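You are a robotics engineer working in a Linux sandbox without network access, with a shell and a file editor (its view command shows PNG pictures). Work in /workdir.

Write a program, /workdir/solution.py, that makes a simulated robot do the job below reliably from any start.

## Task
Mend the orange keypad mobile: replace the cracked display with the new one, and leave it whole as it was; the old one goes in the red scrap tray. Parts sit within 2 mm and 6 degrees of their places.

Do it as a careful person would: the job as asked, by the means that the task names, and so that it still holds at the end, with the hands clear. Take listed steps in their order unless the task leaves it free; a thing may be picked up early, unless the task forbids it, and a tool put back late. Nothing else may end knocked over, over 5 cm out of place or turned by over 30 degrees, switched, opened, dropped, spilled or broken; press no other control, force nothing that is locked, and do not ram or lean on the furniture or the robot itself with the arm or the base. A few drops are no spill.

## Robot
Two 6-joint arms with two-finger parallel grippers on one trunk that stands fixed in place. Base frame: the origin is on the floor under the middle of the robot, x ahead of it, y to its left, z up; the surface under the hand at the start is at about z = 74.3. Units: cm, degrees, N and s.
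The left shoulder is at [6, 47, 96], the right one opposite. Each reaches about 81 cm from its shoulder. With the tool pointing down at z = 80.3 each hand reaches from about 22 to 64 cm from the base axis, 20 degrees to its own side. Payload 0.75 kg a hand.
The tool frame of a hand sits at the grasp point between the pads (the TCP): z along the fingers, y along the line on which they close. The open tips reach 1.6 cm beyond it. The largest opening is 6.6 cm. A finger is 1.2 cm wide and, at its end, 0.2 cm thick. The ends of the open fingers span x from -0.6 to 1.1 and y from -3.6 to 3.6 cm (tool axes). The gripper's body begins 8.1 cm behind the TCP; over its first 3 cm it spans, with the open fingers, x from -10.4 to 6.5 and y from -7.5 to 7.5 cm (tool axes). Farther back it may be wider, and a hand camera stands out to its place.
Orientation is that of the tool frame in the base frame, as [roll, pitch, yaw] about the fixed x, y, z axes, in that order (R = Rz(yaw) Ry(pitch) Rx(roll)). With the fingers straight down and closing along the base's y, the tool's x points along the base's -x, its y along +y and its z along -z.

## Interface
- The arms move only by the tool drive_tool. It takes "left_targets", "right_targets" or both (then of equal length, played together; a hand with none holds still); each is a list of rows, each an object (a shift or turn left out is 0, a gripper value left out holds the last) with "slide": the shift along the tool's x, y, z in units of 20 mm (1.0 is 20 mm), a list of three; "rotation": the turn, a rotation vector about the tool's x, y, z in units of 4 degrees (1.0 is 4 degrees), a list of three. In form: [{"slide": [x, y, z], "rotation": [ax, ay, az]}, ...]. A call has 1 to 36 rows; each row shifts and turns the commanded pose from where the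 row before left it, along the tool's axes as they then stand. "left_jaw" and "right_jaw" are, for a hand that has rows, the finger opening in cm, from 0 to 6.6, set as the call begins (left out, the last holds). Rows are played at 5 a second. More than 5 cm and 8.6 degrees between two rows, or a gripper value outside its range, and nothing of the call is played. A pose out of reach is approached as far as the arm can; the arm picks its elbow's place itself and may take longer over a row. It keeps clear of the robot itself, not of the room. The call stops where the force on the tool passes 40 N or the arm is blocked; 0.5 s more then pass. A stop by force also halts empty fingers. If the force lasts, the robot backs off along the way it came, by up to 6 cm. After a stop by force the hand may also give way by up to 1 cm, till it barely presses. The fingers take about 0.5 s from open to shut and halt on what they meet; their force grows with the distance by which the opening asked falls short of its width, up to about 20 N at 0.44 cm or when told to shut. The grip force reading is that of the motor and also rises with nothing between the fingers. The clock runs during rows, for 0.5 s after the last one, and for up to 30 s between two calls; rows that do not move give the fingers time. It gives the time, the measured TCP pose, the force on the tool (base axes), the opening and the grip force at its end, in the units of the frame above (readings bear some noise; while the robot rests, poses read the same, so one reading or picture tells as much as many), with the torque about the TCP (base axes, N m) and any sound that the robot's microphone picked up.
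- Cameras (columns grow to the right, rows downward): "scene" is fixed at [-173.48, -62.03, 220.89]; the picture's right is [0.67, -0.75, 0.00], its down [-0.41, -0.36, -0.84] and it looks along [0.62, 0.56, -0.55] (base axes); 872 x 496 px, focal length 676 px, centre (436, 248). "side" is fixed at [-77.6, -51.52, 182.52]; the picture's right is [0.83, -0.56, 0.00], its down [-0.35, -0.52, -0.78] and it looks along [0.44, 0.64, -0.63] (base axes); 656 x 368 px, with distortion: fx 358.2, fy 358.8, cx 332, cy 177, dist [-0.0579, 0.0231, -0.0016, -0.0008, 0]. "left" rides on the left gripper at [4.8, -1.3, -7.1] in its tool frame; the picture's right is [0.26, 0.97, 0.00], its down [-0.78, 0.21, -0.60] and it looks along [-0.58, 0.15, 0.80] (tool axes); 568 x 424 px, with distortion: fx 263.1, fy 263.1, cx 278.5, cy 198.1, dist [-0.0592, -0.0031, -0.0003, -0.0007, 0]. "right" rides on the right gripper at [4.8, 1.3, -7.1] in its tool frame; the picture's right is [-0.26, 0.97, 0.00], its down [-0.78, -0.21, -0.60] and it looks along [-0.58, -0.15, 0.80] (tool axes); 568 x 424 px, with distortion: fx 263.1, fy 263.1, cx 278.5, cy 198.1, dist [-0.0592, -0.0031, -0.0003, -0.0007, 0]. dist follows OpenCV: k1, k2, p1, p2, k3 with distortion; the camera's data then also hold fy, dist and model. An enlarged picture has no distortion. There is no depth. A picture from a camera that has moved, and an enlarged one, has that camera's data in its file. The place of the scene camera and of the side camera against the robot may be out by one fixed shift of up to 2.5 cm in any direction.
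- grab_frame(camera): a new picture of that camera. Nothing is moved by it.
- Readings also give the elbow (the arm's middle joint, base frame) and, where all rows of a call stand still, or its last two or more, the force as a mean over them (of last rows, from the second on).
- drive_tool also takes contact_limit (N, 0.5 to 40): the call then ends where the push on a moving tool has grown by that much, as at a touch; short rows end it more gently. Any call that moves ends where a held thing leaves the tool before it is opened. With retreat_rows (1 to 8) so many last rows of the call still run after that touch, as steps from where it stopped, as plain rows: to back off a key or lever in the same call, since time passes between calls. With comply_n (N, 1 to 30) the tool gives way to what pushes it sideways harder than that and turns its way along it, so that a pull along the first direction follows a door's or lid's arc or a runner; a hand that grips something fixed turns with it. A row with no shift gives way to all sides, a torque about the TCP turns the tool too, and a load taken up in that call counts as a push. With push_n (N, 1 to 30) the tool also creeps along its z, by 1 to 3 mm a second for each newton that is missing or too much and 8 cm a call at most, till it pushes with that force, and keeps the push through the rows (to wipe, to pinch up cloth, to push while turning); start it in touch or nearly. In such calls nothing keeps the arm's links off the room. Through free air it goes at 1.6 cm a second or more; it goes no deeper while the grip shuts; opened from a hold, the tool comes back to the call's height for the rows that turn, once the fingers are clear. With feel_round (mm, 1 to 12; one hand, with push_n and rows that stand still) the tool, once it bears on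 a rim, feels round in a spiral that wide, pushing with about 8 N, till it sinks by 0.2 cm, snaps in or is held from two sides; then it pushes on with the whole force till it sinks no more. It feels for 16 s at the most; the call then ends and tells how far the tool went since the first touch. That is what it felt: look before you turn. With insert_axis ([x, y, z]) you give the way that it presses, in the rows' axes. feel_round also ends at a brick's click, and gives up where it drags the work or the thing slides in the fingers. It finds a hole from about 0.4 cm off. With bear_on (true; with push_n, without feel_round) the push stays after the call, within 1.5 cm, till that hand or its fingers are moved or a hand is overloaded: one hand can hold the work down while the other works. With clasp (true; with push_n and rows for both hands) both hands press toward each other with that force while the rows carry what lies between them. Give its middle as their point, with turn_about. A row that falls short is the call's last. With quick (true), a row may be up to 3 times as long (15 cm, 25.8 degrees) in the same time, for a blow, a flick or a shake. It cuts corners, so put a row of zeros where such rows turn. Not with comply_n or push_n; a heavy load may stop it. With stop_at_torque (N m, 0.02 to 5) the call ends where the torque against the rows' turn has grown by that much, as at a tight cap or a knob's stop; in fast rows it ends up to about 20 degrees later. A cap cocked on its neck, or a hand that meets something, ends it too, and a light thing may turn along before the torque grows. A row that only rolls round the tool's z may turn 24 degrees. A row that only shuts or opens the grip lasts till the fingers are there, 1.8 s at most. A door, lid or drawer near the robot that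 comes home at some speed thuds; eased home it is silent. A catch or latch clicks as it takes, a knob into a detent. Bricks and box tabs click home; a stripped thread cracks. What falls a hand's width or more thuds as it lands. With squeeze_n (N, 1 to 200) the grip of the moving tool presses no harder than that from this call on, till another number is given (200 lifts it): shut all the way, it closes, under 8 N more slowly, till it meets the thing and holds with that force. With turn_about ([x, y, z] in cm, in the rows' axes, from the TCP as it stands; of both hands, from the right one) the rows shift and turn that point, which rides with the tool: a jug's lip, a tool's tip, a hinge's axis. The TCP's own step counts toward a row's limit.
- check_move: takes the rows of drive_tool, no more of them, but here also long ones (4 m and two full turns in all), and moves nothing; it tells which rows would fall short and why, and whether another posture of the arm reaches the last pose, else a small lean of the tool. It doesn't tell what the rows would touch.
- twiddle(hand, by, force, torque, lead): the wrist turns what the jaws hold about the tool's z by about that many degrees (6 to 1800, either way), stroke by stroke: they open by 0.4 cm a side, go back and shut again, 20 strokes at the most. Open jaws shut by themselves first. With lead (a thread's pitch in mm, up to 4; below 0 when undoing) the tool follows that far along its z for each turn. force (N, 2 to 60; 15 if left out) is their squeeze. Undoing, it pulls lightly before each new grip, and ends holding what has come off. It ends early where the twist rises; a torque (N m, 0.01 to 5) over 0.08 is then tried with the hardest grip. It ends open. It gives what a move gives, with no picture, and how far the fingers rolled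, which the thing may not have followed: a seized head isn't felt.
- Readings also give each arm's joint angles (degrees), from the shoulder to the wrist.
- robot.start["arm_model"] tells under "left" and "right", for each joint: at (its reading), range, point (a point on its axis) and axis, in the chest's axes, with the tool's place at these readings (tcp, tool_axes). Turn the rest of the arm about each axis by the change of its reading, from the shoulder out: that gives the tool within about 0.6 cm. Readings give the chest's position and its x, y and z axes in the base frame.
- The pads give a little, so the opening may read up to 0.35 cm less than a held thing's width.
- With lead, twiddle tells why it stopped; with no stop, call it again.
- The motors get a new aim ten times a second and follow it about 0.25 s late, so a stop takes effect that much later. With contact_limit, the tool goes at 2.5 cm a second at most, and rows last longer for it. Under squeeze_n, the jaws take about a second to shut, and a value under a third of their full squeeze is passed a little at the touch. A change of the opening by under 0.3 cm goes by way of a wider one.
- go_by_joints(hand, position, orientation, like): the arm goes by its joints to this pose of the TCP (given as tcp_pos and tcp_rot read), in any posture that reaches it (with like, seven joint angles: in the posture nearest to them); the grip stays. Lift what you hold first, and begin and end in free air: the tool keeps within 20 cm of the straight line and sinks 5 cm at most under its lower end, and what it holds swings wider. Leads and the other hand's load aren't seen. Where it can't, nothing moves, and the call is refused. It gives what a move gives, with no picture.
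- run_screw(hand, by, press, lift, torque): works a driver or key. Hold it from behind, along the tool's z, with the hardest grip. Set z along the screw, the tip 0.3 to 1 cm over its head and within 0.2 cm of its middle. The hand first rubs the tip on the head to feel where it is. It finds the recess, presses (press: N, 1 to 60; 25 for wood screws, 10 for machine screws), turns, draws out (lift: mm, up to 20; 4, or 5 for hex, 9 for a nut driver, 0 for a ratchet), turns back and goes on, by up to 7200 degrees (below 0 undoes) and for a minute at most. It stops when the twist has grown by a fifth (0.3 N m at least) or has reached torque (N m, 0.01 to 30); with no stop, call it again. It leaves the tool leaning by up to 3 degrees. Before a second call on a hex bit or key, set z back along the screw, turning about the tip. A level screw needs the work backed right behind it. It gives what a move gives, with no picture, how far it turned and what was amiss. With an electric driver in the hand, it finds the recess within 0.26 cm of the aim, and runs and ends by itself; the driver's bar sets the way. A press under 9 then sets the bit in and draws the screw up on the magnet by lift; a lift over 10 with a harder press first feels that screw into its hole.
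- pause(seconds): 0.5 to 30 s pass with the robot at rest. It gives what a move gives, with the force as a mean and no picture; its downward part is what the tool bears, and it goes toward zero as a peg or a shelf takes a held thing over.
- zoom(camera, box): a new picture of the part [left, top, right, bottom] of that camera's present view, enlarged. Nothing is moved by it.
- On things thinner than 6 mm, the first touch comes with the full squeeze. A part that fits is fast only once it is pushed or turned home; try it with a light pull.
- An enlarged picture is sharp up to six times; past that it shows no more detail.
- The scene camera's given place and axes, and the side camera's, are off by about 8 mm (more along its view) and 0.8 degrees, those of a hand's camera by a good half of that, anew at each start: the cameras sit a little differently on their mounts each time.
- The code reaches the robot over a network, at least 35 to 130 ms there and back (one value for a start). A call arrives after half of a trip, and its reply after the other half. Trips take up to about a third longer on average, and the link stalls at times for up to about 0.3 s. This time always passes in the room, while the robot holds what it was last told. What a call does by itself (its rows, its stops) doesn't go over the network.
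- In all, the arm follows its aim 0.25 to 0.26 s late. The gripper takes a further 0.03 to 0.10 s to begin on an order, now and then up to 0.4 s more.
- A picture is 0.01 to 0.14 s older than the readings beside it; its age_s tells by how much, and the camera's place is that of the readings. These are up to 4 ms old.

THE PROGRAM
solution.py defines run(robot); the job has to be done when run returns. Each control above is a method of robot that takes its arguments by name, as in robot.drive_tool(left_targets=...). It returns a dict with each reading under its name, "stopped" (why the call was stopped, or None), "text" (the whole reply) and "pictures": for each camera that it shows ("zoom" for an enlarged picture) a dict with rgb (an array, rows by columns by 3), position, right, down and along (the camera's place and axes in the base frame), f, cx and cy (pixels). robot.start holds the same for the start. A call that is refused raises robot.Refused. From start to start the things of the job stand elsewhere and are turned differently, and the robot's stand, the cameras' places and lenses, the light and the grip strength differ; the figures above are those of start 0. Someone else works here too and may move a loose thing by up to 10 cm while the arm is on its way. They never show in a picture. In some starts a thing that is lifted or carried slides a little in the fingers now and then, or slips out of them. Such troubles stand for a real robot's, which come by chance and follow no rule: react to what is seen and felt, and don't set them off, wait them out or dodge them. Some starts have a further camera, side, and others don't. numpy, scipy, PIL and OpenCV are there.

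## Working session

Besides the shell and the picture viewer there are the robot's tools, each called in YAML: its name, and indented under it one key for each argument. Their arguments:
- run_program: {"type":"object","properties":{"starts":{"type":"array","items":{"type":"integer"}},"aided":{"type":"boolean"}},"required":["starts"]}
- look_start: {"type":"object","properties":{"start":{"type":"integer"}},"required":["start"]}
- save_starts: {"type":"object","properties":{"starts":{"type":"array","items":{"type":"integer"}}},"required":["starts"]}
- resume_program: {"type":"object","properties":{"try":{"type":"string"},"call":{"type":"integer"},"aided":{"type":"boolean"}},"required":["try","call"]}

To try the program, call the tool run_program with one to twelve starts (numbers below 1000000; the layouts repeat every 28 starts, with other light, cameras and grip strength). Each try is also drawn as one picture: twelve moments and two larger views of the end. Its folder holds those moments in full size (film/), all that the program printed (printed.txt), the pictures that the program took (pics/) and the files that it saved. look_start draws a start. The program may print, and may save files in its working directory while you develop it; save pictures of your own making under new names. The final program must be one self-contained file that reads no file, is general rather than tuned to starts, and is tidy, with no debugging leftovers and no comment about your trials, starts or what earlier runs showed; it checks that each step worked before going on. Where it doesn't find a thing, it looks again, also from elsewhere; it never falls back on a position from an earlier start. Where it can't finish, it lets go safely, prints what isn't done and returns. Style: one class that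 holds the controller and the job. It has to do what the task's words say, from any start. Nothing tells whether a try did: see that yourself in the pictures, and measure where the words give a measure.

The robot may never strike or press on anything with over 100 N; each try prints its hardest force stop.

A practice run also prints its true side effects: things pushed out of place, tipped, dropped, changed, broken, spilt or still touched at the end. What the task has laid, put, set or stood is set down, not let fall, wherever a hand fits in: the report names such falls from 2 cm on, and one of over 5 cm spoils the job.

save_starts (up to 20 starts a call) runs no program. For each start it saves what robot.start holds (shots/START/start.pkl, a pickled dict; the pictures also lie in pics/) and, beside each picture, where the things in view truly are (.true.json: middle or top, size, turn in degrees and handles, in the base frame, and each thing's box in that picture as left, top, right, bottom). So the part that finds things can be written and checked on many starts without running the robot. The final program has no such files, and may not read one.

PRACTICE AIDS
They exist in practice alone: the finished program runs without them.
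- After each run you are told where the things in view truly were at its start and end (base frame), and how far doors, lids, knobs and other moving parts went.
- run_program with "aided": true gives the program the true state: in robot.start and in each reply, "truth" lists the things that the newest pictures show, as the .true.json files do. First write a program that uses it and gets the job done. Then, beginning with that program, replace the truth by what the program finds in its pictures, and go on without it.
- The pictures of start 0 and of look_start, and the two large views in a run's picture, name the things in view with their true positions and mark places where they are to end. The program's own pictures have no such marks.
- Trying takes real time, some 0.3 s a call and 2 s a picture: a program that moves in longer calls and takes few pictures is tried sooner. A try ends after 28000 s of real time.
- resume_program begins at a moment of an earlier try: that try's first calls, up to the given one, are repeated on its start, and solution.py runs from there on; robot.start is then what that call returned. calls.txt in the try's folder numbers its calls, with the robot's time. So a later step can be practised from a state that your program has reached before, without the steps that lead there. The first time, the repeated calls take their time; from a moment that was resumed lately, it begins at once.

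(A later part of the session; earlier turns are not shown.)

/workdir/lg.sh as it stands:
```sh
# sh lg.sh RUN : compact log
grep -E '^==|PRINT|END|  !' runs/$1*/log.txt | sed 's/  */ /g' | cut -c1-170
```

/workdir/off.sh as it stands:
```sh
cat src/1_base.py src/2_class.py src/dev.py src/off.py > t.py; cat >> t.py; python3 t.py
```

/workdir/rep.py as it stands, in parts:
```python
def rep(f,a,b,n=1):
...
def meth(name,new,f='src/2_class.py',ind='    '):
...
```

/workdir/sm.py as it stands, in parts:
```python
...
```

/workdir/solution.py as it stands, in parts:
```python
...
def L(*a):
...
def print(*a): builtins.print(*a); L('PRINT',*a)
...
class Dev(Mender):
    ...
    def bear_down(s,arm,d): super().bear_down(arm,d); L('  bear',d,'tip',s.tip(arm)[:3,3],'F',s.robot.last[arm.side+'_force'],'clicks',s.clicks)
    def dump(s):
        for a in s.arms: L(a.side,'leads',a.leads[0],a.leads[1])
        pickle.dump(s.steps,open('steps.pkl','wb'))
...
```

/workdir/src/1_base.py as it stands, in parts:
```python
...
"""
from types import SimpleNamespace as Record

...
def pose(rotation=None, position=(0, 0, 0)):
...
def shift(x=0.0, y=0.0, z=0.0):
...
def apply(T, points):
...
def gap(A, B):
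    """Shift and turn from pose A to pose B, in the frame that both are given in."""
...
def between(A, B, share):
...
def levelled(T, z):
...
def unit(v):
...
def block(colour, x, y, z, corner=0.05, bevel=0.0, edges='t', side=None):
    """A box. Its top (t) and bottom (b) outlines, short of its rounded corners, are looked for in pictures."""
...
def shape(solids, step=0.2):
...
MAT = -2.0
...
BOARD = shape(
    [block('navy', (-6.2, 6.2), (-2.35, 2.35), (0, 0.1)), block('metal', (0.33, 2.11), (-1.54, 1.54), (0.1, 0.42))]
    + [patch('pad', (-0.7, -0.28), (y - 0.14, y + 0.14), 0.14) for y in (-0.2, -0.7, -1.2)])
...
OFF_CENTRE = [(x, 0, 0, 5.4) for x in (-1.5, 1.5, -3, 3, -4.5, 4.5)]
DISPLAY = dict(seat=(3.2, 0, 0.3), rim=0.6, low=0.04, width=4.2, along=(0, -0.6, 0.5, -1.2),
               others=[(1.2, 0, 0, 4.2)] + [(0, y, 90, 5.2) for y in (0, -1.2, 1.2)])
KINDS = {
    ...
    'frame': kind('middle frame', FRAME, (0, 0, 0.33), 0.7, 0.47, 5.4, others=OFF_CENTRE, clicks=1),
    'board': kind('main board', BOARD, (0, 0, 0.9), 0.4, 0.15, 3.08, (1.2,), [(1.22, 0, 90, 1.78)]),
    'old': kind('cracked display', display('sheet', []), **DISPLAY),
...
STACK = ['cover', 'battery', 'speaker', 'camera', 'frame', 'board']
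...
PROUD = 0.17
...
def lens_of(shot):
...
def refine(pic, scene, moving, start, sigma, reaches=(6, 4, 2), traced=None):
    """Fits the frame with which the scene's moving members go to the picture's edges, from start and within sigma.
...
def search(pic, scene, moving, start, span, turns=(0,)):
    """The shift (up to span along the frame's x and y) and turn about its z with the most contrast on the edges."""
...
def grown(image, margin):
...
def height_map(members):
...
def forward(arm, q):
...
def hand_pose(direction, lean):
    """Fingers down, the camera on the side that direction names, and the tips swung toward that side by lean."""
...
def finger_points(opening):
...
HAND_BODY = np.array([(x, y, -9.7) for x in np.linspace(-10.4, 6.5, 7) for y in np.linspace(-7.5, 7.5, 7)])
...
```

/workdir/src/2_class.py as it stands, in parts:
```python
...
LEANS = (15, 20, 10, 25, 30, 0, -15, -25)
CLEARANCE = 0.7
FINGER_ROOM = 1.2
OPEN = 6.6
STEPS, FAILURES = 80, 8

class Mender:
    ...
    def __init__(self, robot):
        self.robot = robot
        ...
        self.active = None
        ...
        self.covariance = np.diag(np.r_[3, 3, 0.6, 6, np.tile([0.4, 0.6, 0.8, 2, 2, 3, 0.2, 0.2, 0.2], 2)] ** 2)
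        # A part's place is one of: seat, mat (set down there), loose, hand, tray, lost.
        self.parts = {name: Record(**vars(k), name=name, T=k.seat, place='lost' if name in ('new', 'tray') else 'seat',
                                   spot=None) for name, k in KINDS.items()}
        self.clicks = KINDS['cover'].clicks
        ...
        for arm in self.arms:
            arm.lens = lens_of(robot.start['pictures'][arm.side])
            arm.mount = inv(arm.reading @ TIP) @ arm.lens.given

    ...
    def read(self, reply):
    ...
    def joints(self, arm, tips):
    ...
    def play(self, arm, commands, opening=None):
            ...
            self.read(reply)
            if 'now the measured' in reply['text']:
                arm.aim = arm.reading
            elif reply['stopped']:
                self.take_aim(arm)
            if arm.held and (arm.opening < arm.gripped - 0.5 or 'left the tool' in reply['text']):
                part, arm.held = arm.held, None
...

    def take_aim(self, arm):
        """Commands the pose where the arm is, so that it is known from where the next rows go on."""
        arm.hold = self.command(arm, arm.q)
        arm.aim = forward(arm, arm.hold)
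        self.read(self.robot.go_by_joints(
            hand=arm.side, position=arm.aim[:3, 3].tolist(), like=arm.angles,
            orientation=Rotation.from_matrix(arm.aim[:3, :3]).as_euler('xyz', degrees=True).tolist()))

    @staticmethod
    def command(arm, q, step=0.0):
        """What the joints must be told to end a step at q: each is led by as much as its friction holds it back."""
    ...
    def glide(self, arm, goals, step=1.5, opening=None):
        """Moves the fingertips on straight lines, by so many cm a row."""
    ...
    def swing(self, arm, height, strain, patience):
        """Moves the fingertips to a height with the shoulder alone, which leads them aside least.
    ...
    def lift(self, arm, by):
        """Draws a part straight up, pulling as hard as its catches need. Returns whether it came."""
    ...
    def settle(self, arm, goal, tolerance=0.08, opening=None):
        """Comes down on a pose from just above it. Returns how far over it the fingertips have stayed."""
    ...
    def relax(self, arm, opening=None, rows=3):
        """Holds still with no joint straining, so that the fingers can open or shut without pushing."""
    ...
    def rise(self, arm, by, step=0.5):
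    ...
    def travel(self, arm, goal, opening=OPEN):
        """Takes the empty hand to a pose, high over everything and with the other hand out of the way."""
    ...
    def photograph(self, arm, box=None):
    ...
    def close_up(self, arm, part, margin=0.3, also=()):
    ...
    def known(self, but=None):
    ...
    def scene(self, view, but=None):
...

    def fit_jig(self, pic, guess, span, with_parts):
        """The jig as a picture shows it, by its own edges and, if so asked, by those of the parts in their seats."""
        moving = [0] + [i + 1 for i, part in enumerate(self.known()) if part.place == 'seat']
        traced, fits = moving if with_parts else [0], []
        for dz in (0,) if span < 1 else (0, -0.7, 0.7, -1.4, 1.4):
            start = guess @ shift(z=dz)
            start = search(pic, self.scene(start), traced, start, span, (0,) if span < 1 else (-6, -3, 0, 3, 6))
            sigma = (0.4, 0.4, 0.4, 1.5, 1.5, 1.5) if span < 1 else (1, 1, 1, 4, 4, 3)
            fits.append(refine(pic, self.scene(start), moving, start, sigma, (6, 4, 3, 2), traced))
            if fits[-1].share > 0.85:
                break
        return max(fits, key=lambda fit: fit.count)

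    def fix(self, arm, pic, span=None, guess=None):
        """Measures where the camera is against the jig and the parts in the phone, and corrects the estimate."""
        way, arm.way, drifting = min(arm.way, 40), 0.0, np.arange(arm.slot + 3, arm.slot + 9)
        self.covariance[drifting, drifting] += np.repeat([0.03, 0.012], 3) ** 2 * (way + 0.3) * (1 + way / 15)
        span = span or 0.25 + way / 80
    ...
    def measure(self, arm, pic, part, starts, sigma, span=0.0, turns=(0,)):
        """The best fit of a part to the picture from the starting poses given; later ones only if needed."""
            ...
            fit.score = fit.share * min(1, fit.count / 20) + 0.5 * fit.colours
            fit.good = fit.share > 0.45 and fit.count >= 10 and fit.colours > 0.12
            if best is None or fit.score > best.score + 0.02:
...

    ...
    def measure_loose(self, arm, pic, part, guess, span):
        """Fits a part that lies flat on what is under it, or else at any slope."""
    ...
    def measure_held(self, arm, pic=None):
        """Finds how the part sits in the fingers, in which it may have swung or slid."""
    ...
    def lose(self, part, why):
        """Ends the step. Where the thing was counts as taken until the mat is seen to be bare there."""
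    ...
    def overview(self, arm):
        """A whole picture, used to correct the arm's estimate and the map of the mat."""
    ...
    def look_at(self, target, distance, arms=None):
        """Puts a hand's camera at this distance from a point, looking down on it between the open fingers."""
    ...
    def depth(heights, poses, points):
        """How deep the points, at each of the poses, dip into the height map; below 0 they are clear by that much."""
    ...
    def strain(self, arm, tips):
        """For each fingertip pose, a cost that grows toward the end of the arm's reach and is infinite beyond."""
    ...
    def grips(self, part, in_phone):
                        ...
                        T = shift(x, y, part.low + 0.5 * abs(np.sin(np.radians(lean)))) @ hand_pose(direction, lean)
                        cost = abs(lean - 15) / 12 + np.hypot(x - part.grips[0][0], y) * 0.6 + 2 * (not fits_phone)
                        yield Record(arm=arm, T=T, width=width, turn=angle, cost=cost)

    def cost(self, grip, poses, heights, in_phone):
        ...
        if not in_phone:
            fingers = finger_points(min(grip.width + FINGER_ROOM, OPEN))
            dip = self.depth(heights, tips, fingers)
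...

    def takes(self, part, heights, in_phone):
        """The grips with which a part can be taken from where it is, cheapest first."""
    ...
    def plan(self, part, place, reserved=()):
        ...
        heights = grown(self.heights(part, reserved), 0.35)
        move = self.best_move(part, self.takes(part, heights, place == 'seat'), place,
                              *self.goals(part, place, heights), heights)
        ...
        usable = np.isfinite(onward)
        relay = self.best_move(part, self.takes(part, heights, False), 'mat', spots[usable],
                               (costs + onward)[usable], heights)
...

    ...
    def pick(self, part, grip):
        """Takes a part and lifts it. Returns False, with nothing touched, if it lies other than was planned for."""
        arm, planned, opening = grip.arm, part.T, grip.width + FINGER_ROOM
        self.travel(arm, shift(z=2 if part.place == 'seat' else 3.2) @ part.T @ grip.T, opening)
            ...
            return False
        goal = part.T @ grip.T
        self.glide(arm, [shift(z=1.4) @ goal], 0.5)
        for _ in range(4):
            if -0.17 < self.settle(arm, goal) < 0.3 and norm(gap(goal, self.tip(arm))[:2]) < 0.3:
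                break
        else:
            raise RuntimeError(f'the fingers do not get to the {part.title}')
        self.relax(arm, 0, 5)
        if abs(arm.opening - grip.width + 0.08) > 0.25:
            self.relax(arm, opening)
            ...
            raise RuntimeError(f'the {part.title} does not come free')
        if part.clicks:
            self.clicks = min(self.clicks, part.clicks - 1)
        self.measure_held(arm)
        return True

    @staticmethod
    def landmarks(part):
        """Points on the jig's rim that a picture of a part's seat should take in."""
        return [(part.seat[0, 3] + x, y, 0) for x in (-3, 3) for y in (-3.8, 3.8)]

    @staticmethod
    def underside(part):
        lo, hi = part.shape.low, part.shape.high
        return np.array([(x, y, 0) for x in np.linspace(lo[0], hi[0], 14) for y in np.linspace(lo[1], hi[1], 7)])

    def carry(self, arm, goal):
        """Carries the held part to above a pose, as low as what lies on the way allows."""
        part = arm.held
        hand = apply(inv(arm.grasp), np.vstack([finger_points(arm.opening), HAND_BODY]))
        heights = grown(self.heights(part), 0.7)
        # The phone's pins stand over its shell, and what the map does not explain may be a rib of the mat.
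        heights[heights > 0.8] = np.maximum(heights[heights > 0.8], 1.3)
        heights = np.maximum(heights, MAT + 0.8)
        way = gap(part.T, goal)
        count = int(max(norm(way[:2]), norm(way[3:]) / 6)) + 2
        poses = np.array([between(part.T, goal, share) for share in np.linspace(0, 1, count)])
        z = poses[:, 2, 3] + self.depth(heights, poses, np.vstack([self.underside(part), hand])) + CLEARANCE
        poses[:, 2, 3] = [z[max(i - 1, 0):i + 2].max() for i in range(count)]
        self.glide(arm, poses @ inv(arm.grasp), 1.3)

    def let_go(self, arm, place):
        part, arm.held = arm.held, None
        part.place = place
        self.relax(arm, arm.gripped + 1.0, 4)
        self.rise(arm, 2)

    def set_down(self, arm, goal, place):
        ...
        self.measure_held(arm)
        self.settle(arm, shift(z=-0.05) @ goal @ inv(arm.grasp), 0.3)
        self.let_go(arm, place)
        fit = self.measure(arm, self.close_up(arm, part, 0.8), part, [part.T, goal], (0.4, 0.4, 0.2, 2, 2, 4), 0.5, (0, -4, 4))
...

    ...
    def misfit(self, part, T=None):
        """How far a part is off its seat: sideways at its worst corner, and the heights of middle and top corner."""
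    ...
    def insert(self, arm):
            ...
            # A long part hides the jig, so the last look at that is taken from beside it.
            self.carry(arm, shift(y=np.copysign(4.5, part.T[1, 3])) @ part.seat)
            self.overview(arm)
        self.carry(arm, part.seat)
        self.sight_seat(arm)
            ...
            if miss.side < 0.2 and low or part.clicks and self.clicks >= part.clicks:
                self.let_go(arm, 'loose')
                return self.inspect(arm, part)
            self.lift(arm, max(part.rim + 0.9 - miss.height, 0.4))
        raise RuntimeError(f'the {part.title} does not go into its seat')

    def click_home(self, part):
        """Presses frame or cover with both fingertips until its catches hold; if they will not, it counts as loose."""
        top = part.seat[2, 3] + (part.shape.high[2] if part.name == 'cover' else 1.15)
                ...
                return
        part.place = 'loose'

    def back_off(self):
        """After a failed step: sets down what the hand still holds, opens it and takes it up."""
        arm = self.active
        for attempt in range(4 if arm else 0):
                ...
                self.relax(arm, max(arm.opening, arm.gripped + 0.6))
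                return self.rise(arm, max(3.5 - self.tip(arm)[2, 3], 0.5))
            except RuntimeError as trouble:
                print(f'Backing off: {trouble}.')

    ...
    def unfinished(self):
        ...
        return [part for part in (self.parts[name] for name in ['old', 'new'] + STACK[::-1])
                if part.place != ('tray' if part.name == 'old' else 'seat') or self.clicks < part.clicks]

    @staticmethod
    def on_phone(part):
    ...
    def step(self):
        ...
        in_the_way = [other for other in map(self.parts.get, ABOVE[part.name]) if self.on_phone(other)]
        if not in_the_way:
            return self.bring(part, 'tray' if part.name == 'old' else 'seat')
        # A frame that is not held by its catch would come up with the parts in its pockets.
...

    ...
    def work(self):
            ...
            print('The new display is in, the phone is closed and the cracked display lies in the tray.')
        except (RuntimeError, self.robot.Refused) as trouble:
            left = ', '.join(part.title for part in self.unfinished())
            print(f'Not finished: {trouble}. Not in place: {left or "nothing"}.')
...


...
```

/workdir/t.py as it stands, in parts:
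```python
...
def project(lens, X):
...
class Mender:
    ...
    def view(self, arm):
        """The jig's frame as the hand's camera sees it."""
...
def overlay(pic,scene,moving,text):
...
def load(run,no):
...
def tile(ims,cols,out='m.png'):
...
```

```bash
cd /workdir && cp src/1_base.py src/1_base.bak5 2>/dev/null; cp src/2_class.py src/2_class.bak5; cat build.sh; python3 - <<'E'
from rep import *
# base
rep(1,"block('navy', (-6.2, 6.2), (-2.35, 2.35), (0, 0.1)), block('metal', (0.33, 2.11), (-1.54, 1.54), (0.1, 0.42))]",
      "block('navy', (-6.23, 6.23), (-2.37, 2.37), (0, 0.1)), block('metal', (0.32, 2.12), (-1.56, 1.56), (0.1, 0.42))]")
rep(1,"along=(0, -0.6, 0.5, -1.2),\n               others=[(1.2, 0, 0, 4.2)]","along=(-0.4, 0, -1.0),\n               others=[(0.6, 0, 0, 4.2), (1.2, 0, 0, 4.2)]")
rep(1,"0.4, 0.15, 3.08, (1.2,)","0.4, 0.1, 3.08, (1.2,)")
# class
rep(2,"STEPS, FAILURES = 80, 8","STEPS, FAILURES = 120, 14")
rep(2,"CLEARANCE = 0.7","CLEARANCE = 0.75")
rep(2,"""        # A part's place is one of: seat, mat (set down there), loose, hand, tray, lost.
""","""        # A part's place is one of: seat, mat (set down there), loose, hand, tray, lost.
        # It is unchecked while it is not sure that it lies right in its seat; failed lists the grips that missed it.
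""")
rep(2,"spot=None) for name","unchecked=False, failed=[]) for name")
rep(2,"""            arm.lens = lens_of(robot""","""            arm.aim, arm.hold = arm.reading, arm.q
            arm.lens = lens_of(robot""")
rep(2,"""            if 'now the measured' in reply['text']:
                arm.aim = arm.reading
            elif reply['stopped']:
                self.take_aim(arm)
""","""            if reply['stopped'] or 'now the measured' in reply['text']:
                arm.aim = arm.reading
                self.take_aim(arm)
""")
meth('take_aim','''    def take_aim(self, arm):
        """Commands the pose where the arm is, so that it is known from where the next rows go on."""
        arm.hold = self.command(arm, arm.q)
        aim = forward(arm, arm.hold)
        with suppress(self.robot.Refused):
            self.read(self.robot.go_by_joints(
                hand=arm.side, position=aim[:3, 3].tolist(), like=arm.angles,
                orientation=Rotation.from_matrix(aim[:3, :3]).as_euler('xyz', degrees=True).tolist()))
            arm.aim = aim
''')
rep(1,"from types import","from contextlib import suppress\nfrom types import")
meth('fit_jig','''    def fit_jig(self, pic, guess, span, with_parts):
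        """The jig as a picture shows it, by its own edges and, if so asked, by those of the parts in their seats."""
        moving = [0] + [i + 1 for i, part in enumerate(self.known()) if part.place == 'seat']
        traced, best = moving if with_parts else [0], None
        # The rows of keys look alike, so a poor fit is tried again one row further on and one back.
        others = [shift(x) for x in (0.96, -0.96)] if span < 1 else [shift(z=z) for z in (-0.7, 0.7, -1.4, 1.4)]
        for offset in [np.eye(4)] + others:
            start = guess @ offset
            start = search(pic, self.scene(start), traced, start, span, (0,) if span < 1 else (-6, -3, 0, 3, 6))
            sigma = (0.4, 0.4, 0.4, 1.5, 1.5, 1.5) if span < 1 else (1, 1, 1, 4, 4, 3)
            fit = refine(pic, self.scene(start), moving, start, sigma, (6, 4, 3, 2), traced)
            if best is None or fit.count > best.count * (1.1 if span < 1 else 1):
                best = fit
            if best.share > (0.78 if span < 1 else 0.85):
                break
        return best
''')
rep(2,"fit.good = fit.share > 0.45 and fit.count >= 10 and fit.colours > 0.12",
      "fit.good = fit.share > 0.45 and fit.count >= 10 and fit.colours > 0.12 or fit.share > 0.8 and fit.count >= 60")
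meth('inspect','''    def look_closely(self, arm, part):
        """An enlarged picture of a part's seat, with the arm's estimate corrected by it."""
        pic = self.close_up(arm, part, 0.5, self.landmarks(part))
        if not self.fix(arm, pic) and not self.fix(arm, self.photograph(arm), 1.2):
            raise RuntimeError('the phone does not look as it should')
        return pic

    def inspect(self, arm, part):
        """Looks at a part in the phone, notes whether it sits in its seat or lies askew, and returns its pose."""
        pic = self.look_closely(arm, part)
        seat = shift(z=PROUD * (self.clicks < part.clicks)) @ part.seat
        fit = self.measure(arm, pic, part, [seat, part.T], (0.2, 0.2, 0.12, 2, 2, 3))
        if fit.share < 0.7:
            askew = self.measure_loose(arm, pic, part, part.T, 0.6)
            fit = askew if askew.score > fit.score + 0.08 else fit
        if not fit.good:
            self.lose(part, 'is not to be seen in the phone')
        miss = self.misfit(part, fit.pose @ inv(seat) @ part.seat)
        seated = miss.side < 0.22 and miss.height < (0.22 if part.clicks else 0.32) or 0 < part.clicks <= self.clicks
        part.T, part.place = (seat, 'seat') if seated else (fit.pose, 'loose')
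        return fit.pose

    def check_seat(self, part):
        """Looks at a part from above and then from the side, which shows best whether it lies as low as its seat."""
        arm = self.look_at(part.seat[:3, 3], 13)
        seen = self.inspect(arm, part) if arm else part.seat
        if part.place == 'seat':
            opening = 1 if part.shape.high[0] > 6 else OPEN
            arm = self.look_at(part.seat[:3, 3], 14, directions=(90, 270), leans=(-5, -15, 5), opening=opening)
            if arm:
                starts = [levelled(seen, part.seat[2, 3] + z) for z in (0, part.rim)]
                fit = self.measure(arm, self.look_closely(arm, part), part, starts, (0.2, 0.02, 0.3, 3, 3, 0.3))
                if fit.good and self.misfit(part, fit.pose).top > 0.7 * part.rim:
                    part.T, part.place = fit.pose, 'loose'
        part.unchecked = False
''')
meth('look_at','''    def look_at(self, target, distance, arms=None, directions=range(0, 360, 45), leans=(15, 30, 0, -15), opening=OPEN):
        """Puts a hand's camera at this distance from a point, looking down on it between the fingers."""
        options, heights = [], self.heights()
        for arm in arms or self.arms:
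            for direction in directions:
                for lean in leans:
                    hand = hand_pose(direction, lean)
                    line = -hand[:3, :3] @ arm.mount[:3, 3]
                    tip = shift(*(target - unit(line) * (distance - norm(line)))) @ hand
                    cost = (self.strain(arm, tip[None])[0] + np.degrees(np.arccos(-unit(line)[2])) / 8
                            + abs(self.joints(arm, tip)[5] - arm.q[5]) / 150 + (direction % 180 > 0)
                            + (arm is not self.active) + abs(lean - leans[0]) / 6)
                    if np.isfinite(cost) and (self.depth(heights, tip, HAND_BODY) < -1 and tip[2, 3] > 3):
                        options.append((cost, arm, tip))
        if not options:
            return None
        _, arm, tip = min(options, key=lambda option: option[0])
        self.travel(arm, tip, opening)
        return arm
''')
rep(2,"""                        cost = abs(lean - 15) / 12 + np.hypot(x - part.grips[0][0], y) * 0.6 + 2 * (not fits_phone)
                        yield Record(arm=arm, T=T, width=width, turn=angle, cost=cost)""",
"""                        cost = abs(lean - 15) / 12 + np.hypot(x - part.grips[0][0], y) * 0.6 + 2 * (not fits_phone)
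                        cost += sum(max(1.5 - norm(gap(T, other.T)) / 30, 0) for other in part.failed if other.arm is arm)
                        yield Record(arm=arm, T=T, width=width, turn=angle, room=FINGER_ROOM, cost=cost)""")
rep(2,"finger_points(min(grip.width + FINGER_ROOM, OPEN))","finger_points(min(grip.width + grip.room, OPEN))")
meth('takes','''    def takes(self, part, in_phone):
        """The grips with which a part can be taken from where it is, cheapest first; tight ones if there is no other."""
        seated = part.place == 'seat'
        for margin, room, extra in ((0.35, FINGER_ROOM, 0), (0, 0.6, 5)):
            heights, grips = grown(self.heights(part), margin), list(self.grips(part, in_phone or seated))
            for grip in grips:
                # Fingers that open wider than the phone would get past a display and take hold of the shell.
                grip.room = 0.7 if part.name in ('old', 'new') and self.on_phone(part) else room
                grip.cost += self.cost(grip, part.T[None], heights, seated)[0] + 0.7 * (grip.arm is not self.active) + extra
            grips = sorted((grip for grip in grips if np.isfinite(grip.cost)), key=lambda grip: grip.cost)
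            if grips:
                break
        return grips
''')
rep(2,"self.takes(part, heights, place == 'seat')","self.takes(part, place == 'seat')")
rep(2,"self.takes(part, heights, False)","self.takes(part, False)")
rep(2,"grip.arm, part.T, grip.width + FINGER_ROOM","grip.arm, part.T, grip.width + grip.room")
rep(2,"""        goal = part.T @ grip.T
        self.glide(arm, [shift(z=1.4) @ goal], 0.5)
        for _ in range(4):
            if -0.17 < self.settle(arm, goal) < 0.3 and norm(gap(goal, self.tip(arm))[:2]) < 0.3:
                break
        else:
            raise RuntimeError(f'the fingers do not get to the {part.title}')
        self.relax(arm, 0, 5)
""","""        part.failed.append(grip)
        self.reach_round(arm, part, part.T @ grip.T)
        self.relax(arm, 0, 5)
""")
rep(2,"""        if part.clicks:
            self.clicks = min(self.clicks, part.clicks - 1)
        self.measure_held(arm)
        return True
""","""        if part.clicks:
            self.clicks = min(self.clicks, part.clicks - 1)
        part.failed.clear()
        self.measure_held(arm)
        return True

    def reach_round(self, arm, part, goal):
        \"\"\"Lowers the open fingers round a part; round a thin one, till their tips touch what is under them.\"\"\"
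        # On the main board the tips come down on the board itself, so they feel how high it lies.
        feels = part.name == 'board' and part.place == 'loose'
        self.glide(arm, [shift(z=1.4) @ goal], 0.5)
        for _ in range(4):
            over = self.settle(arm, goal)
            if -0.17 < over < (0.7 if feels else 0.3) and norm(gap(goal, self.tip(arm))[:2]) < 0.3:
                break
        else:
            raise RuntimeError(f'the fingers do not get to the {part.title}')
        if part.low < 0.2 and over < 0.11:
            self.swing(arm, goal[2, 3] - 0.3, 0.1, 2)
        elif feels and over > 0.2:
            part.T = shift(z=over) @ part.T
""")
meth('carry','''    def carry(self, arm, goal):
        """Lifts the held part and carries it to above a pose, as low as what lies on the way allows."""
        part = arm.held
        hand = apply(inv(arm.grasp), np.vstack([finger_points(arm.opening), HAND_BODY]))
        heights = grown(self.heights(part), 0.7)
        # The phone's pins stand over its shell, and on its way the arm keeps its height to a centimetre only.
        heights[heights > 0.8] = np.maximum(heights[heights > 0.8], 1.3)
        heights = np.maximum(heights, MAT + 1.6)
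        way = gap(part.T, goal)
        count = int(max(norm(way[:2]), norm(way[3:]) / 6)) + 2
        poses = np.array([between(part.T, goal, share) for share in np.linspace(0, 1, count)])
        z = poses[:, 2, 3] + self.depth(heights, poses, np.vstack([self.underside(part), hand])) + CLEARANCE
        poses[:, 2, 3] = [z[max(i - 1, 0):i + 4].max() for i in range(count)]
        tips = poses @ inv(arm.grasp)
        if poses[0, 2, 3] > part.T[2, 3] + 0.2:
            self.glide(arm, tips[:1], 0.7)
            if poses[0, 2, 3] > part.T[2, 3] + 0.25 and not self.lift(arm, poses[0, 2, 3] - part.T[2, 3]):
                raise RuntimeError(f'the {part.title} is caught')
        self.glide(arm, tips[1:], 1.3)
''')
rep(2,"""        self.relax(arm, arm.gripped + 1.0, 4)
""","""        self.relax(arm, arm.gripped + (0.8 if part.name in ('old', 'new') else 1.0), 4)
""")
rep(2,"""        self.settle(arm, shift(z=-0.05) @ goal @ inv(arm.grasp), 0.3)
        self.let_go""","""        if self.settle(arm, shift(z=-0.1) @ goal @ inv(arm.grasp), 0.3) > 0.8:
            self.clutter[height_map([(part.shape, part.T)]) > MAT] = 1
            raise RuntimeError(f'something is in the way under the {part.title}')
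        self.let_go""")
rep(2,"""            self.carry(arm, shift(y=np.copysign(4.5, part.T[1, 3])) @ part.seat)
            self.overview(arm)
""","""            for y in np.copysign(4.5, part.T[1, 3]) * np.array([1, -1]):
                beside = shift(y=y) @ part.seat
                if np.isfinite(self.strain(arm, beside @ inv(arm.grasp))):
                    self.carry(arm, beside)
                    self.overview(arm)
                    break
""")
rep(2,"""                self.let_go(arm, 'loose')
                return self.inspect(arm, part)
""","""                self.let_go(arm, 'loose')
                part.unchecked = not part.clicks
                self.inspect(arm, part)
                return
""")
rep(2,'''"""Presses frame or cover with both fingertips until its catches hold; if they will not, it counts as loose."""''',
'''"""Presses frame or cover with both fingertips until its catches hold, or else has what is under it checked."""''')
rep(2,"""                return
        part.place = 'loose'
""","""                return
        part.place = 'loose'
        for name in ['board'] if part.name == 'frame' else STACK[1:4]:
            self.parts[name].unchecked = True
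""")
rep(2,"""                return self.rise(arm, max(3.5 - self.tip(arm)[2, 3], 0.5))
            except RuntimeError as trouble:""","""                self.rise(arm, max(3.5 - self.tip(arm)[2, 3], 0.5))
                return self.take_aim(arm)
            except (RuntimeError, self.robot.Refused) as trouble:""")
rep(2,"""else 'seat') or self.clicks < part.clicks]""","""else 'seat') or self.clicks < part.clicks
                or part.unchecked]""")
rep(2,"""        if not in_the_way:
            return self.bring""","""        if not in_the_way and part.place == 'seat' and part.unchecked:
            return self.check_seat(part)
        if not in_the_way:
            return self.bring""")
rep(2,"""            except RuntimeError as trouble:
                print(f'Trying again""","""            except (RuntimeError, self.robot.Refused) as trouble:
                print(f'Trying again""")
rep(3,"    def dump(s):","""    def check_seat(s,part): L('  check',part.name,s.robot.time); super().check_seat(part); L('  checked',part.place)
    def take_aim(s,arm):
        t,T=s.robot.time,s.tip(arm); super().take_aim(arm); L('  aim %.1f s'%(s.robot.time-t),gap(T,s.tip(arm)))
    def dump(s):""")
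E
grep -n "def disk" -A8 src/1_base.py; grep -n "\.spot\b" src/*.py | head; sh build.sh; python3 -c "import ast;ast.parse(open('solution.py').read())"
```

```text
# sh build.sh [final | extra.py]
if [ "$1" = final ]; then cat src/1_base.py src/2_class.py > solution.py; else cat src/1_base.py src/2_class.py src/dev.py $1 > solution.py; fi
python3 -m py_compile solution.py
481:def disk(radius):
482-    return cv2.getStructuringElement(cv2.MORPH_ELLIPSE, (2 * round(radius / CELL) + 1,) * 2)
483-
484-
485-def grown(image, margin):
486-    return cv2.dilate(image, disk(margin))
487-
488-
489-def height_map(members):
src/2_class.py:515:            if arm and self.spot(arm, self.overview(arm), part):
src/2_class.py:587:                        self.spot(arm, pic, part)
```

run_program:
  starts: [11,2,6,7]
  aided: true

```text
start 11: the program ran to its end; ended at 774 s after 636 calls; force stops 0; side effects: none; picture: runs/034_start11/film.png
truly, at the start (base frame, cm): new display middle [41.4, -22.7, 74.6], turned -97.0 degrees; front shell middle [45.0, -1.0, 76.9], turned -90.0 degrees; grey middle frame middle [45.0, -1.0, 77.3], turned -90.0 degrees; orange back cover middle [45.0, -1.0, 78.2], turned -90.0 degrees; red scrap tray top [32.0, -21.0, 74.7], turned -93.0 degrees; red scrap tray middle [32.0, -21.0, 75.5], turned -93.0 degrees; white spray pump middle [28.5, -39.3, 78.7], turned -90.0 degrees; yellow cloth middle [46.0, -42.5, 75.5]; phone repair leaflet middle [71.3, -6.9, 87.3], turned -87.0 degrees
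truly, at the end (base frame, cm): new display middle [45.0, -4.2, 76.9], turned -90.0 degrees; front shell middle [45.0, -1.0, 76.9], turned -90.0 degrees; grey middle frame middle [45.0, -1.0, 77.3], turned -90.0 degrees; orange back cover middle [45.0, -1.0, 78.2], turned -90.0 degrees; cracked display middle [33.2, -22.4, 75.0], turned -92.0 degrees; red scrap tray top [32.0, -21.6, 74.7], turned -93.0 degrees; white spray pump middle [28.5, -39.3, 78.7], turned -90.0 degrees; red scrap tray middle [32.0, -21.6, 75.5], turned -93.0 degrees; yellow cloth middle [46.0, -42.5, 75.5]
Trying again: the battery is not where it was.
The new display is in, the phone is closed and the cracked display lies in the tray.

start 2: the program ran to its end; ended at 816 s after 689 calls; force stops 0; side effects: none; picture: runs/034_start2/film.png
truly, at the start (base frame, cm): new display middle [48.3, -10.1, 74.6], turned -93.0 degrees; front shell middle [45.0, 4.0, 76.9], turned -90.0 degrees; grey middle frame middle [45.0, 4.0, 77.3], turned -90.0 degrees; orange back cover middle [45.0, 4.0, 78.2], turned -90.0 degrees; red scrap tray top [32.0, -16.0, 74.7], turned -93.0 degrees; red scrap tray middle [32.0, -16.0, 75.5], turned -93.0 degrees; white spray pump middle [28.5, -34.3, 78.7], turned -90.0 degrees
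truly, at the end (base frame, cm): new display middle [45.0, 0.7, 76.9], turned -90.0 degrees; blue main board middle [45.0, 4.0, 77.4], turned -90.0 degrees; green phone battery middle [45.0, 6.9, 77.8], turned -90.0 degrees; black speaker box middle [45.0, 0.6, 77.8], turned -90.0 degrees; camera module middle [45.0, -1.2, 77.8], turned -90.0 degrees; grey middle frame middle [45.0, 4.0, 77.3], turned -90.0 degrees; orange back cover middle [45.0, 4.0, 78.2], turned -90.0 degrees; cracked display middle [32.0, -16.0, 75.0], turned -94.0 degrees; red scrap tray top [31.9, -16.0, 74.7], turned -93.0 degrees; white spray pump middle [28.5, -34.3, 78.7], turned -90.0 degrees; yellow cloth middle [46.0, -37.5, 75.5]; red scrap tray middle [31.9, -16.0, 75.5], turned -93.0 degrees
The new display is in, the phone is closed and the cracked display lies in the tray.

start 6: the program ran to its end; ended at 1036 s after 729 calls; force stops 0; side effects: none; picture: runs/034_start6/film.png
truly, at the start (base frame, cm): new display middle [51.0, -4.9, 74.6], turned -113.0 degrees; front shell middle [45.0, 9.0, 76.9], turned -90.0 degrees; grey middle frame middle [45.0, 9.0, 77.3], turned -90.0 degrees; orange back cover middle [45.0, 9.0, 78.2], turned -90.0 degrees; red scrap tray top [32.0, -11.0, 74.7], turned -93.0 degrees; red scrap tray middle [32.0, -11.0, 75.5], turned -93.0 degrees; white spray pump middle [28.5, -29.3, 78.7], turned -90.0 degrees; yellow cloth middle [46.0, -32.5, 75.5]; phone repair leaflet middle [71.7, 3.3, 87.3], turned -87.0 degrees
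truly, at the end (base frame, cm): new display middle [45.0, 5.7, 76.9], turned -90.0 degrees; blue main board middle [45.0, 9.0, 77.4], turned -90.0 degrees; green phone battery middle [45.0, 11.9, 77.8], turned -90.0 degrees; black speaker box middle [45.0, 5.6, 77.8], turned -90.0 degrees; camera module middle [45.0, 3.7, 77.8], turned -90.0 degrees; front shell middle [45.0, 9.0, 76.9], turned -90.0 degrees; grey middle frame middle [45.0, 9.0, 77.3], turned -90.0 degrees; orange back cover middle [45.0, 9.0, 78.2], turned -90.0 degrees; cracked display middle [31.8, -11.1, 75.0], turned -93.0 degrees; red scrap tray top [31.9, -11.0, 74.7], turned -93.0 degrees; white spray pump middle [28.5, -29.3, 78.7], turned -90.0 degrees; yellow cloth middle [46.0, -32.5, 75.5]; red scrap tray middle [31.9, -11.0, 75.5], turned -93.0 degrees
Trying again: the camera module is not where it was.
Trying again: the camera module is not where it was.
Trying again: the camera module is not where it was.
The new display is in, the phone is closed and the cracked display lies in the tray.

start 7: the program ran to its end; ended at 785 s after 669 calls; force stops 0; side effects: none; picture: runs/034_start7/film.png
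truly, at the start (base frame, cm): new display middle [50.7, -11.9, 75.1], turned -94.0 degrees; front shell middle [45.0, 4.0, 76.9], turned -90.0 degrees; grey middle frame middle [45.0, 4.0, 77.3], turned -90.0 degrees; orange back cover middle [45.0, 4.0, 78.2], turned -90.0 degrees; red scrap tray top [37.6, -14.2, 74.7], turned 88.0 degrees; red scrap tray middle [37.6, -14.2, 75.5], turned 88.0 degrees; white spray pump middle [28.5, -34.3, 78.7], turned -90.0 degrees
truly, at the end (base frame, cm): new display middle [45.0, 0.8, 76.9], turned -90.0 degrees; front shell middle [45.0, 4.0, 76.9], turned -90.0 degrees; grey middle frame middle [45.0, 4.0, 77.3], turned -90.0 degrees; orange back cover middle [45.0, 4.0, 78.2], turned -90.0 degrees; cracked display middle [37.6, -14.1, 75.0], turned -92.0 degrees; red scrap tray top [37.8, -14.1, 74.7], turned 88.0 degrees; white spray pump middle [28.5, -34.3, 78.7], turned -90.0 degrees; yellow cloth middle [46.0, -37.5, 75.5]; red scrap tray middle [37.8, -14.1, 75.5], turned 88.0 degrees
Trying again: the battery slipped out of the fingers.
Trying again: the new display does not go into its seat.
The new display is in, the phone is closed and the cracked display lies in the tray.
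```

```bash
cd /workdir; python3 sm.py 034; for s in 11 2 6 7; do echo "--$s"; grep -e 'aim ' runs/034_start$s/log.txt | sed 's/  */ /g' | tr '\n' '|'; echo; awk '/  check /{f=1;n=0} f&&/ see /{l=$0; n++; if(n==1)first=$0} /checked/{f=0; print l, $2}' runs/034_start$s/log.txt | sed 's/  */ /g; s/ d \[.*TRUE/ T/' ; done
```

```text
034_start11 cove<s l15 pop | batt<s l15 | spea<s r15 | came<s r15 | fram<s r15 pop | boar<s r15 | old<s r15 | new<l r15 | new<m r15 in2 | boar<m r15 in1 | fram<m r15 in6 snap | came<m r15 in1 | spea<m r15 in1 | batt<m l20 !the battery is not where it was. | batt<l l-25 c7.2 | batt<m l15 in1 | cove<m l15 in1 snap | END t 774.3 calls 636 pics 129 cpu 128
034_start2 cove<s l15 pop | batt<s l15 | spea<s l15 | came<s r15 | fram<s l15 s3 pop | boar<s l15 | old<s r15 | new<l r15 in1 | boar<m r20 | boar<m r20 in1 | fram<m l20 in4 snap pop snap pop snap | came<m r15 in1 | spea<m r15 in3 | batt<m l15 in1 | cove<m l15 in7 | cove<l l15 in2 snap | END t 815.8 calls 689 pics 127 cpu 120
034_start6 cove<s l15 pop | batt<s l15 | spea<s l15 | came<s l20 | came<l l20 c4.4 | came<l l20 | came<l l20 | came<l l20 | came<l l20 | came<l l20 | came<l l20 | came<l l20 | came<l l20 | came<l l20 | came<l l20 | came<l l20 | came<l l20 | came<l l20 | came<l l20 | came<l l20 | came<l l20 | came<l l20 | came<l l20 | came<l l20 | came<l l20 | came<l l20 | came<l l20 | came<l l20 | came<l l20 | came<l l20 | came<l l20 | came<l l20 | came<l l20 | came<l l20 | came<l l20 | came<l l20 | came<l l20 | came<l l20 | came<l l20 | came<l l20 | came<l l20 | came<l l20 | came<l l20 | came<l l20 | came<l l20 | came<l l20 | came<l l20 | came<l l20 | came<l l20 | came<l l20 | came<l l20 | came<l l20 | came<l l20 | came<l l20 | came<l l20 | came<l l20 !the camera module is not where it was.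 | came<l l20 c3.7 | came<l l20 | came<l l20 | came<l l20 | came<l l20 | came<l l20 !the camera module is not where it was. | came<l l20 c3.5 | came<l l20 | came<l l20 | came<l l20 | came<l l20 | came<l l20 | came<l l20 | came<l l20 | came<l l20 | came<l l20 | came<l l20 | came<l l20 | came<l l20 | came<l l20 !the camera module is not where it was. | came<l l20 c3.6 | came<l l20 | came<l l20 | came<l l20 | came<l l20 | came<l l20 | came<l l20 | fram<s l15 pop | boar<s l15 | old<s l15 | new<l r25 c3.1 | new<l r25 c7.0 in1 | boar<m l15 in1 | fram<m l15 in1 snap | came<m l20 in1 | spea<m l15 in1 | batt<m l15 in1 | cove<m l15 in1 snap | END t 1035.5 calls 729 pics 276 cpu 364
034_start7 cove<s l15 pop | batt<s l15 !the battery slipped out of the fingers. | spea<s l15 | came<s l15 | fram<s l15 pop | boar<s l15 | old<s r15 | new<l r15 in11 !the new display does not go into its seat. | new<m r15 in1 | boar<m r15 in1 | fram<m l15 in3 snap pop snap | came<m l15 in1 | spea<m r15 in1 | batt<l l15 c5.7 in1 | cove<m l15 in1 snap | END t 785.1 calls 669 pics 124 cpu 116
--11
 aim 0.9 s [ 0.01 0.01 0. 0. -0. 0. ]| aim 0.7 s [ 0.01 -0.01 0. -0. -0. 0. ]| aim 0.8 s [-0.03 -0.07 -0.09 -0.09 0.1 -0.03]| aim 0.8 s [-0.05 0.01 0.01 0.11 0.2 -0.07]|
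 p65 see new ok sh0.93 n152 col0.70 [ 3.21 -0.01 0.31 -0.06 -0.4 -0.21] T 3.2,0.0 z0.3..0.8 y0 t0 seat
 p74 see board ok sh0.85 n73 col0.47 [ 0.05 -0.03 0.95 0.25 0.97 0.02] T 0.0,0.0 z0.9..1.3 y0 t0 seat
 p95 see camera ok sh0.82 n80 col0.65 [ 5.21 -0.06 1.03 -2.16 -0.12 -0.38] T 5.2,0.0 z1.0..2.0 y0 t0 seat
 p103 see speaker ok sh0.90 n109 col0.69 [ 3.4 -0.05 1.05 0.21 -0.99 -0.1 ] T 3.5,0.0 z1.0..2.0 y0 t0 seat
 p121 see battery ok sh0.89 n144 col0.75 [-2.83 -0.01 1.05 0.01 -0.27 -0.12] T -2.9,0.0 z1.0..2.1 y0 t0 seat
--2
 aim 0.9 s [-0.03 -0.03 0.01 -0.1 0. -0. ]| aim 0.8 s [0. 0. 0. 0. 0. 0.]| aim 0.8 s [ 0.05 0.01 0.05 0.01 -0.2 -0. ]|
 p58 see new ok sh0.93 n150 col0.83 [ 3.24 -0.02 0.31 -0.21 -0.28 0.02] T 3.3,0.0 z0.3..0.8 y0 t0 seat
 p69 see board ok sh0.89 n62 col0.67 [ 0.06 -0.03 0.91 0.13 0.2 -0.01] T 0.0,0.0 z0.9..1.3 y0 t0 seat
 p87 see camera ok sh0.82 n84 col0.72 [ 5.23 -0.04 1.03 -2.36 -0.04 -0.4 ] T 5.2,0.0 z1.0..2.0 y0 t0 seat
 p97 see speaker ok sh0.90 n114 col0.68 [ 3.39 -0.04 1.06 0.15 -0.29 -0.13] T 3.4,0.0 z1.0..2.0 y0 t0 seat
 p105 see battery ok sh1.00 n161 col0.79 [-2.83 -0. 1.01 -0.28 0.47 0.11] T -2.9,0.0 z1.0..2.1 y0 t0 seat
--6
 aim 0.9 s [ 0.06 0.05 -0. 0.1 -0.2 0. ]| aim 0.7 s [ 0.01 -0.03 0. -0.1 -0.1 0. ]| aim 0.8 s [ 0.09 0.01 0.08 0.26 -0.17 -0.24]| aim 0.8 s [ 0.05 0. 0.1 0.26 -0.17 -0.25]| aim 0.8 s [ 0.05 0.06 0.2 0.34 -0.17 -0.19]| aim 0.8 s [ 0.04 0.03 0.09 -0. -0.1 0. ]|
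 p229 see new ok sh0.93 n151 col0.86 [ 3.22 -0.02 0.33 -0.3 -0.37 -0.02] T 3.3,0.0 z0.3..0.8 y0 t0 seat
 p238 see board ok sh0.88 n87 col0.84 [ 0.01 -0.01 0.93 0.2 0.6 0.11] T 0.0,0.0 z0.9..1.3 y0 t0 seat
 p253 see camera ok sh0.99 n97 col0.67 [ 5.24 -0.06 1.06 -1.93 -0.79 -0.54] T 5.3,0.0 z1.0..2.0 y0 t0 seat
 p261 see speaker ok sh0.88 n106 col0.66 [ 3.43 -0.01 1.16 0.04 -1.4 -0.44] T 3.4,0.0 z1.0..2.0 y0 t0 seat
 p269 see battery ok sh0.89 n143 col0.80 [-2.82 -0.04 1.04 -0.61 0.33 0.06] T -2.9,0.0 z1.0..2.1 y0 t0 seat
--7
 aim 0.9 s [-0.02 -0.01 0.05 -0. 0. 0. ]| aim 0.8 s [-0.03 0.01 -0. 0. 0. 0. ]| aim 0.8 s [-0.11 0.11 0.03 0. -0. 0.1 ]| aim 0.8 s [ 0.03 0.05 0.04 0.09 -0.11 0.03]| aim 0.8 s [ 0. 0.03 0. 0.11 -0.1 -0.14]| aim 0.8 s [ 0.07 0.1 0.02 0.28 -0.22 0.09]|
 p74 see new ok sh0.92 n150 col0.84 [ 3.21 -0.02 0.32 -0.24 -0.74 -0.29] T 3.2,0.0 z0.3..0.8 y0 t0 seat
 p83 see board ok sh0.94 n82 col0.80 [ 0.06 -0.04 0.92 0.34 0.27 0.16] T 0.0,0.0 z0.9..1.3 y0 t0 seat
 p100 see camera ok sh0.88 n88 col0.76 [ 5.14 -0. 1.07 -2.57 0.04 -0.34] T 5.2,0.0 z1.0..2.0 y0 t0 seat
 p108 see speaker ok sh0.79 n103 col0.63 [ 3.38 -0.04 1.08 0.06 -0.9 0.19] T 3.4,0.0 z1.0..2.0 y0 t0 seat
 p116 see battery ok sh0.94 n152 col0.81 [-2.7 0.03 1.19 0.05 0.48 0.15] T -2.8,0.0 z1.0..2.1 y0 t0 seat
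```

```bash
cd /workdir && awk '/== pick camera from seat/{f=1} f{print; n++} n>26{exit}' runs/034_start6/log.txt | sed 's/  */ /g' | cut -c1-170; ls runs/034_start6/v03[0-4]*
```

```text
== pick camera from seat t=159.8 call 105 cpu 37 left at [-0.08 0. 0.71] dir 0 lean 20 cost 0.4
 p31 fix l ok 205/291 jump [-0.02 0. 0.02 -0.09 -0.08 0.06] tip [5.09 0.1 3.72]
 p31 see camera BAD sh0.41 n45 col0.37 [ 5.2 -0.02 0.98 -0.12 -0.06 0.01] d [ 0. -0.02 -0.02 -0.12 -0.06 0.01] TRUE 5.2,0.0 z1.0..2.0 y0 t0
 p31 see camera BAD sh0.32 n35 col0.06 [ 5.39 0.2 1.51 0.01 -0.04 0.72] d [ 0.19 0.2 0.51 0.01 -0.04 0.72] TRUE 5.2,0.0 z1.0..2.0 y0 t0
 p31 see camera ok sh0.56 n61 col0.36 [ 5.18 0.17 0.89 11.31 0.6 -4.84] d [-0.02 0.17 -0.11 11.31 0.6 -4.84] TRUE 5.2,0.0 z1.0..2.0 y0 t0
== pick camera from loose t=163.1 call 107 cpu 42 left at [-0.08 0. 0.71] dir 0 lean 20 cost 4.4
 p32 fix l ok 376/506 jump [ 0.02 -0.03 0.06 0.09 0.31 -0.04] tip [ 5.19 -0.09 4.36]
 p33 see camera BAD sh0.41 n50 col0.58 [ 5.22 -0.01 1.23 -0.06 -0.03 -4.92] d [ 0.05 -0.1 0.37 -11.32 -1.12 -0.06] TRUE 5.2,0.0 z1.0..2.0 y0 t0
 p33 see camera ok sh0.71 n75 col0.58 [ 5.02 0.13 0.92 6.9 10.78 -2.93] d [-0.16 -0.04 0.04 -4.81 10.11 0.87] TRUE 5.2,0.0 z1.0..2.0 y0 t0
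== pick camera from loose t=169.7 call 110 cpu 49 left at [-0.08 0. 0.71] dir 0 lean 20 cost 1.5
 p34 fix l ok 356/414 jump [ 0.04 -0.04 -0.05 0.16 -0.06 0.02] tip [ 5.27 -0.13 4.75]
 p35 see camera ok sh0.78 n85 col0.74 [ 5.22 -0.06 1.25 -0.13 -0.24 0.72] d [ 0.15 -0.14 0.38 -7.1 -10.98 3.65] TRUE 5.2,0.0 z1.0..2.0 y0 t0
 p35 see camera ok sh0.86 n83 col0.70 [ 5.18 0.12 1.16 10.02 1.12 -1.88] d [ 0.12 0.03 0.26 3.23 -9.47 1.92] TRUE 5.2,0.0 z1.0..2.0 y0 t0
== pick camera from loose t=177.5 call 113 cpu 51 left at [-0.08 0. 0.71] dir 0 lean 20 cost 0.4
 p36 fix l ok 377/439 jump [-0.02 0.05 0.03 0.15 -0.02 0.02] tip [5.05 0.07 4.92]
 p37 see camera ok sh0.54 n59 col0.56 [ 5.19 -0. 1.18 0.15 0.02 -1.55] d [-0.04 0.06 -0.07 0.28 0.26 -2.27] TRUE 5.2,0.0 z1.0..2.0 y0 t0
 p37 see camera ok sh0.77 n84 col0.53 [ 4.97 -0.11 0.98 -4.61 12.41 -2.06] d [-0.26 -0.05 -0.27 -4.41 12.69 -2.75] TRUE 5.2,0.0 z1.0..2.0 y0 t0
== pick camera from loose t=181.7 call 116 cpu 55 left at [-0.08 0. 0.71] dir 0 lean 20 cost 0.4
 p38 fix l ok 363/408 jump [ 0.02 -0.04 -0.08 0.04 -0.09 -0.04] tip [ 5.38 -0.06 5.53]
 p39 see camera ok sh0.94 n91 col0.70 [ 5.23 0.01 1.3 0.07 -0.22 0.45] d [ 0.18 0.1 0.39 4.63 -12.65 2.51] TRUE 5.2,0.0 z1.0..2.0 y0 t0
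== pick camera from loose t=187.3 call 119 cpu 57 left at [-0.08 0. 0.71] dir 0 lean 20 cost 0.4
 p40 fix l ok 370/423 jump [-0.03 0. 0.06 0.04 -0. -0.02] tip [ 5.01 -0.05 4.43]
 p41 see camera ok sh0.55 n60 col0.58 [ 5.19 -0.01 1.17 0.13 0.02 -1.16] d [-0.05 -0.01 -0.14 0.07 0.24 -1.62] TRUE 5.2,0.0 z1.0..2.0 y0 t0
 p41 see camera ok sh0.76 n83 col0.53 [ 4.94 -0.1 1.03 -4.31 14.38 -2.22] d [-0.3 -0.1 -0.27 -4.33 14.61 -2.67] TRUE 5.2,0.0 z1.0..2.0 y0 t0
== pick camera from loose t=191.1 call 122 cpu 60 left at [-0.08 0. 0.71] dir 0 lean 20 cost 0.4
 p42 fix l ok 363/411 jump [ 0.03 -0.01 -0.03 0.05 -0.04 0.04] tip [ 5.31 -0.05 5.61]
 p43 see camera ok sh0.93 n90 col0.70 [ 5.22 -0.01 1.27 0.08 -0.29 0.44] d [ 0.21 0.08 0.31 4.34 -14.69 2.66] TRUE 5.2,0.0 z1.0..2.0 y0 t0
runs/034_start6/v030speaker.jpg
runs/034_start6/v031camera.jpg
runs/034_start6/v031fix.jpg
runs/034_start6/v032fix.jpg
runs/034_start6/v033camera.jpg
runs/034_start6/v034fix.jpg
```

```bash
cd /workdir && sh off.sh <<'E'
ims=[]
for run,no in (('034_start6',31),('034_start6',33),('034_start6',39),('034_start2',None),('034_start11',None),('034_start7',None)):
    if no is None:
        t=open(f'runs/{run}/log.txt').read(); t=t[t.index('== pick camera from seat'):]; no=int(t.split('\n')[1].split()[0][1:])
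    S,arm,pic=load(run,no); S.fix(arm,pic); p=S.parts['camera']; v=S.view(arm)
    sc=S.scene(v,but=p)+[(p.shape,v@p.seat)]
    uv=project(pic,apply(v@p.seat,(0,0,.9))); sc_=pic.f[0]/norm(apply(v@p.seat,(0,0,.9))); h=int(1.2*sc_); u,w=uv.astype(int)
    ov=overlay(pic,sc,[len(sc)-1],'')
    ims.append(np.vstack([cv2.resize(i[max(w-h,0):w+h,max(u-h,0):u+h],(260,260),interpolation=cv2.INTER_CUBIC) for i in (pic.raw,ov)])); print(run,no,sc_)
tile(ims,6)
E
```

```text
034_start6 31 49.40918301559589
034_start6 33 77.5990398768074
034_start6 39 74.40697318478664
034_start2 31 50.60880569765963
034_start11 31 51.07041305854255
034_start7 30 51.10213203263904
```

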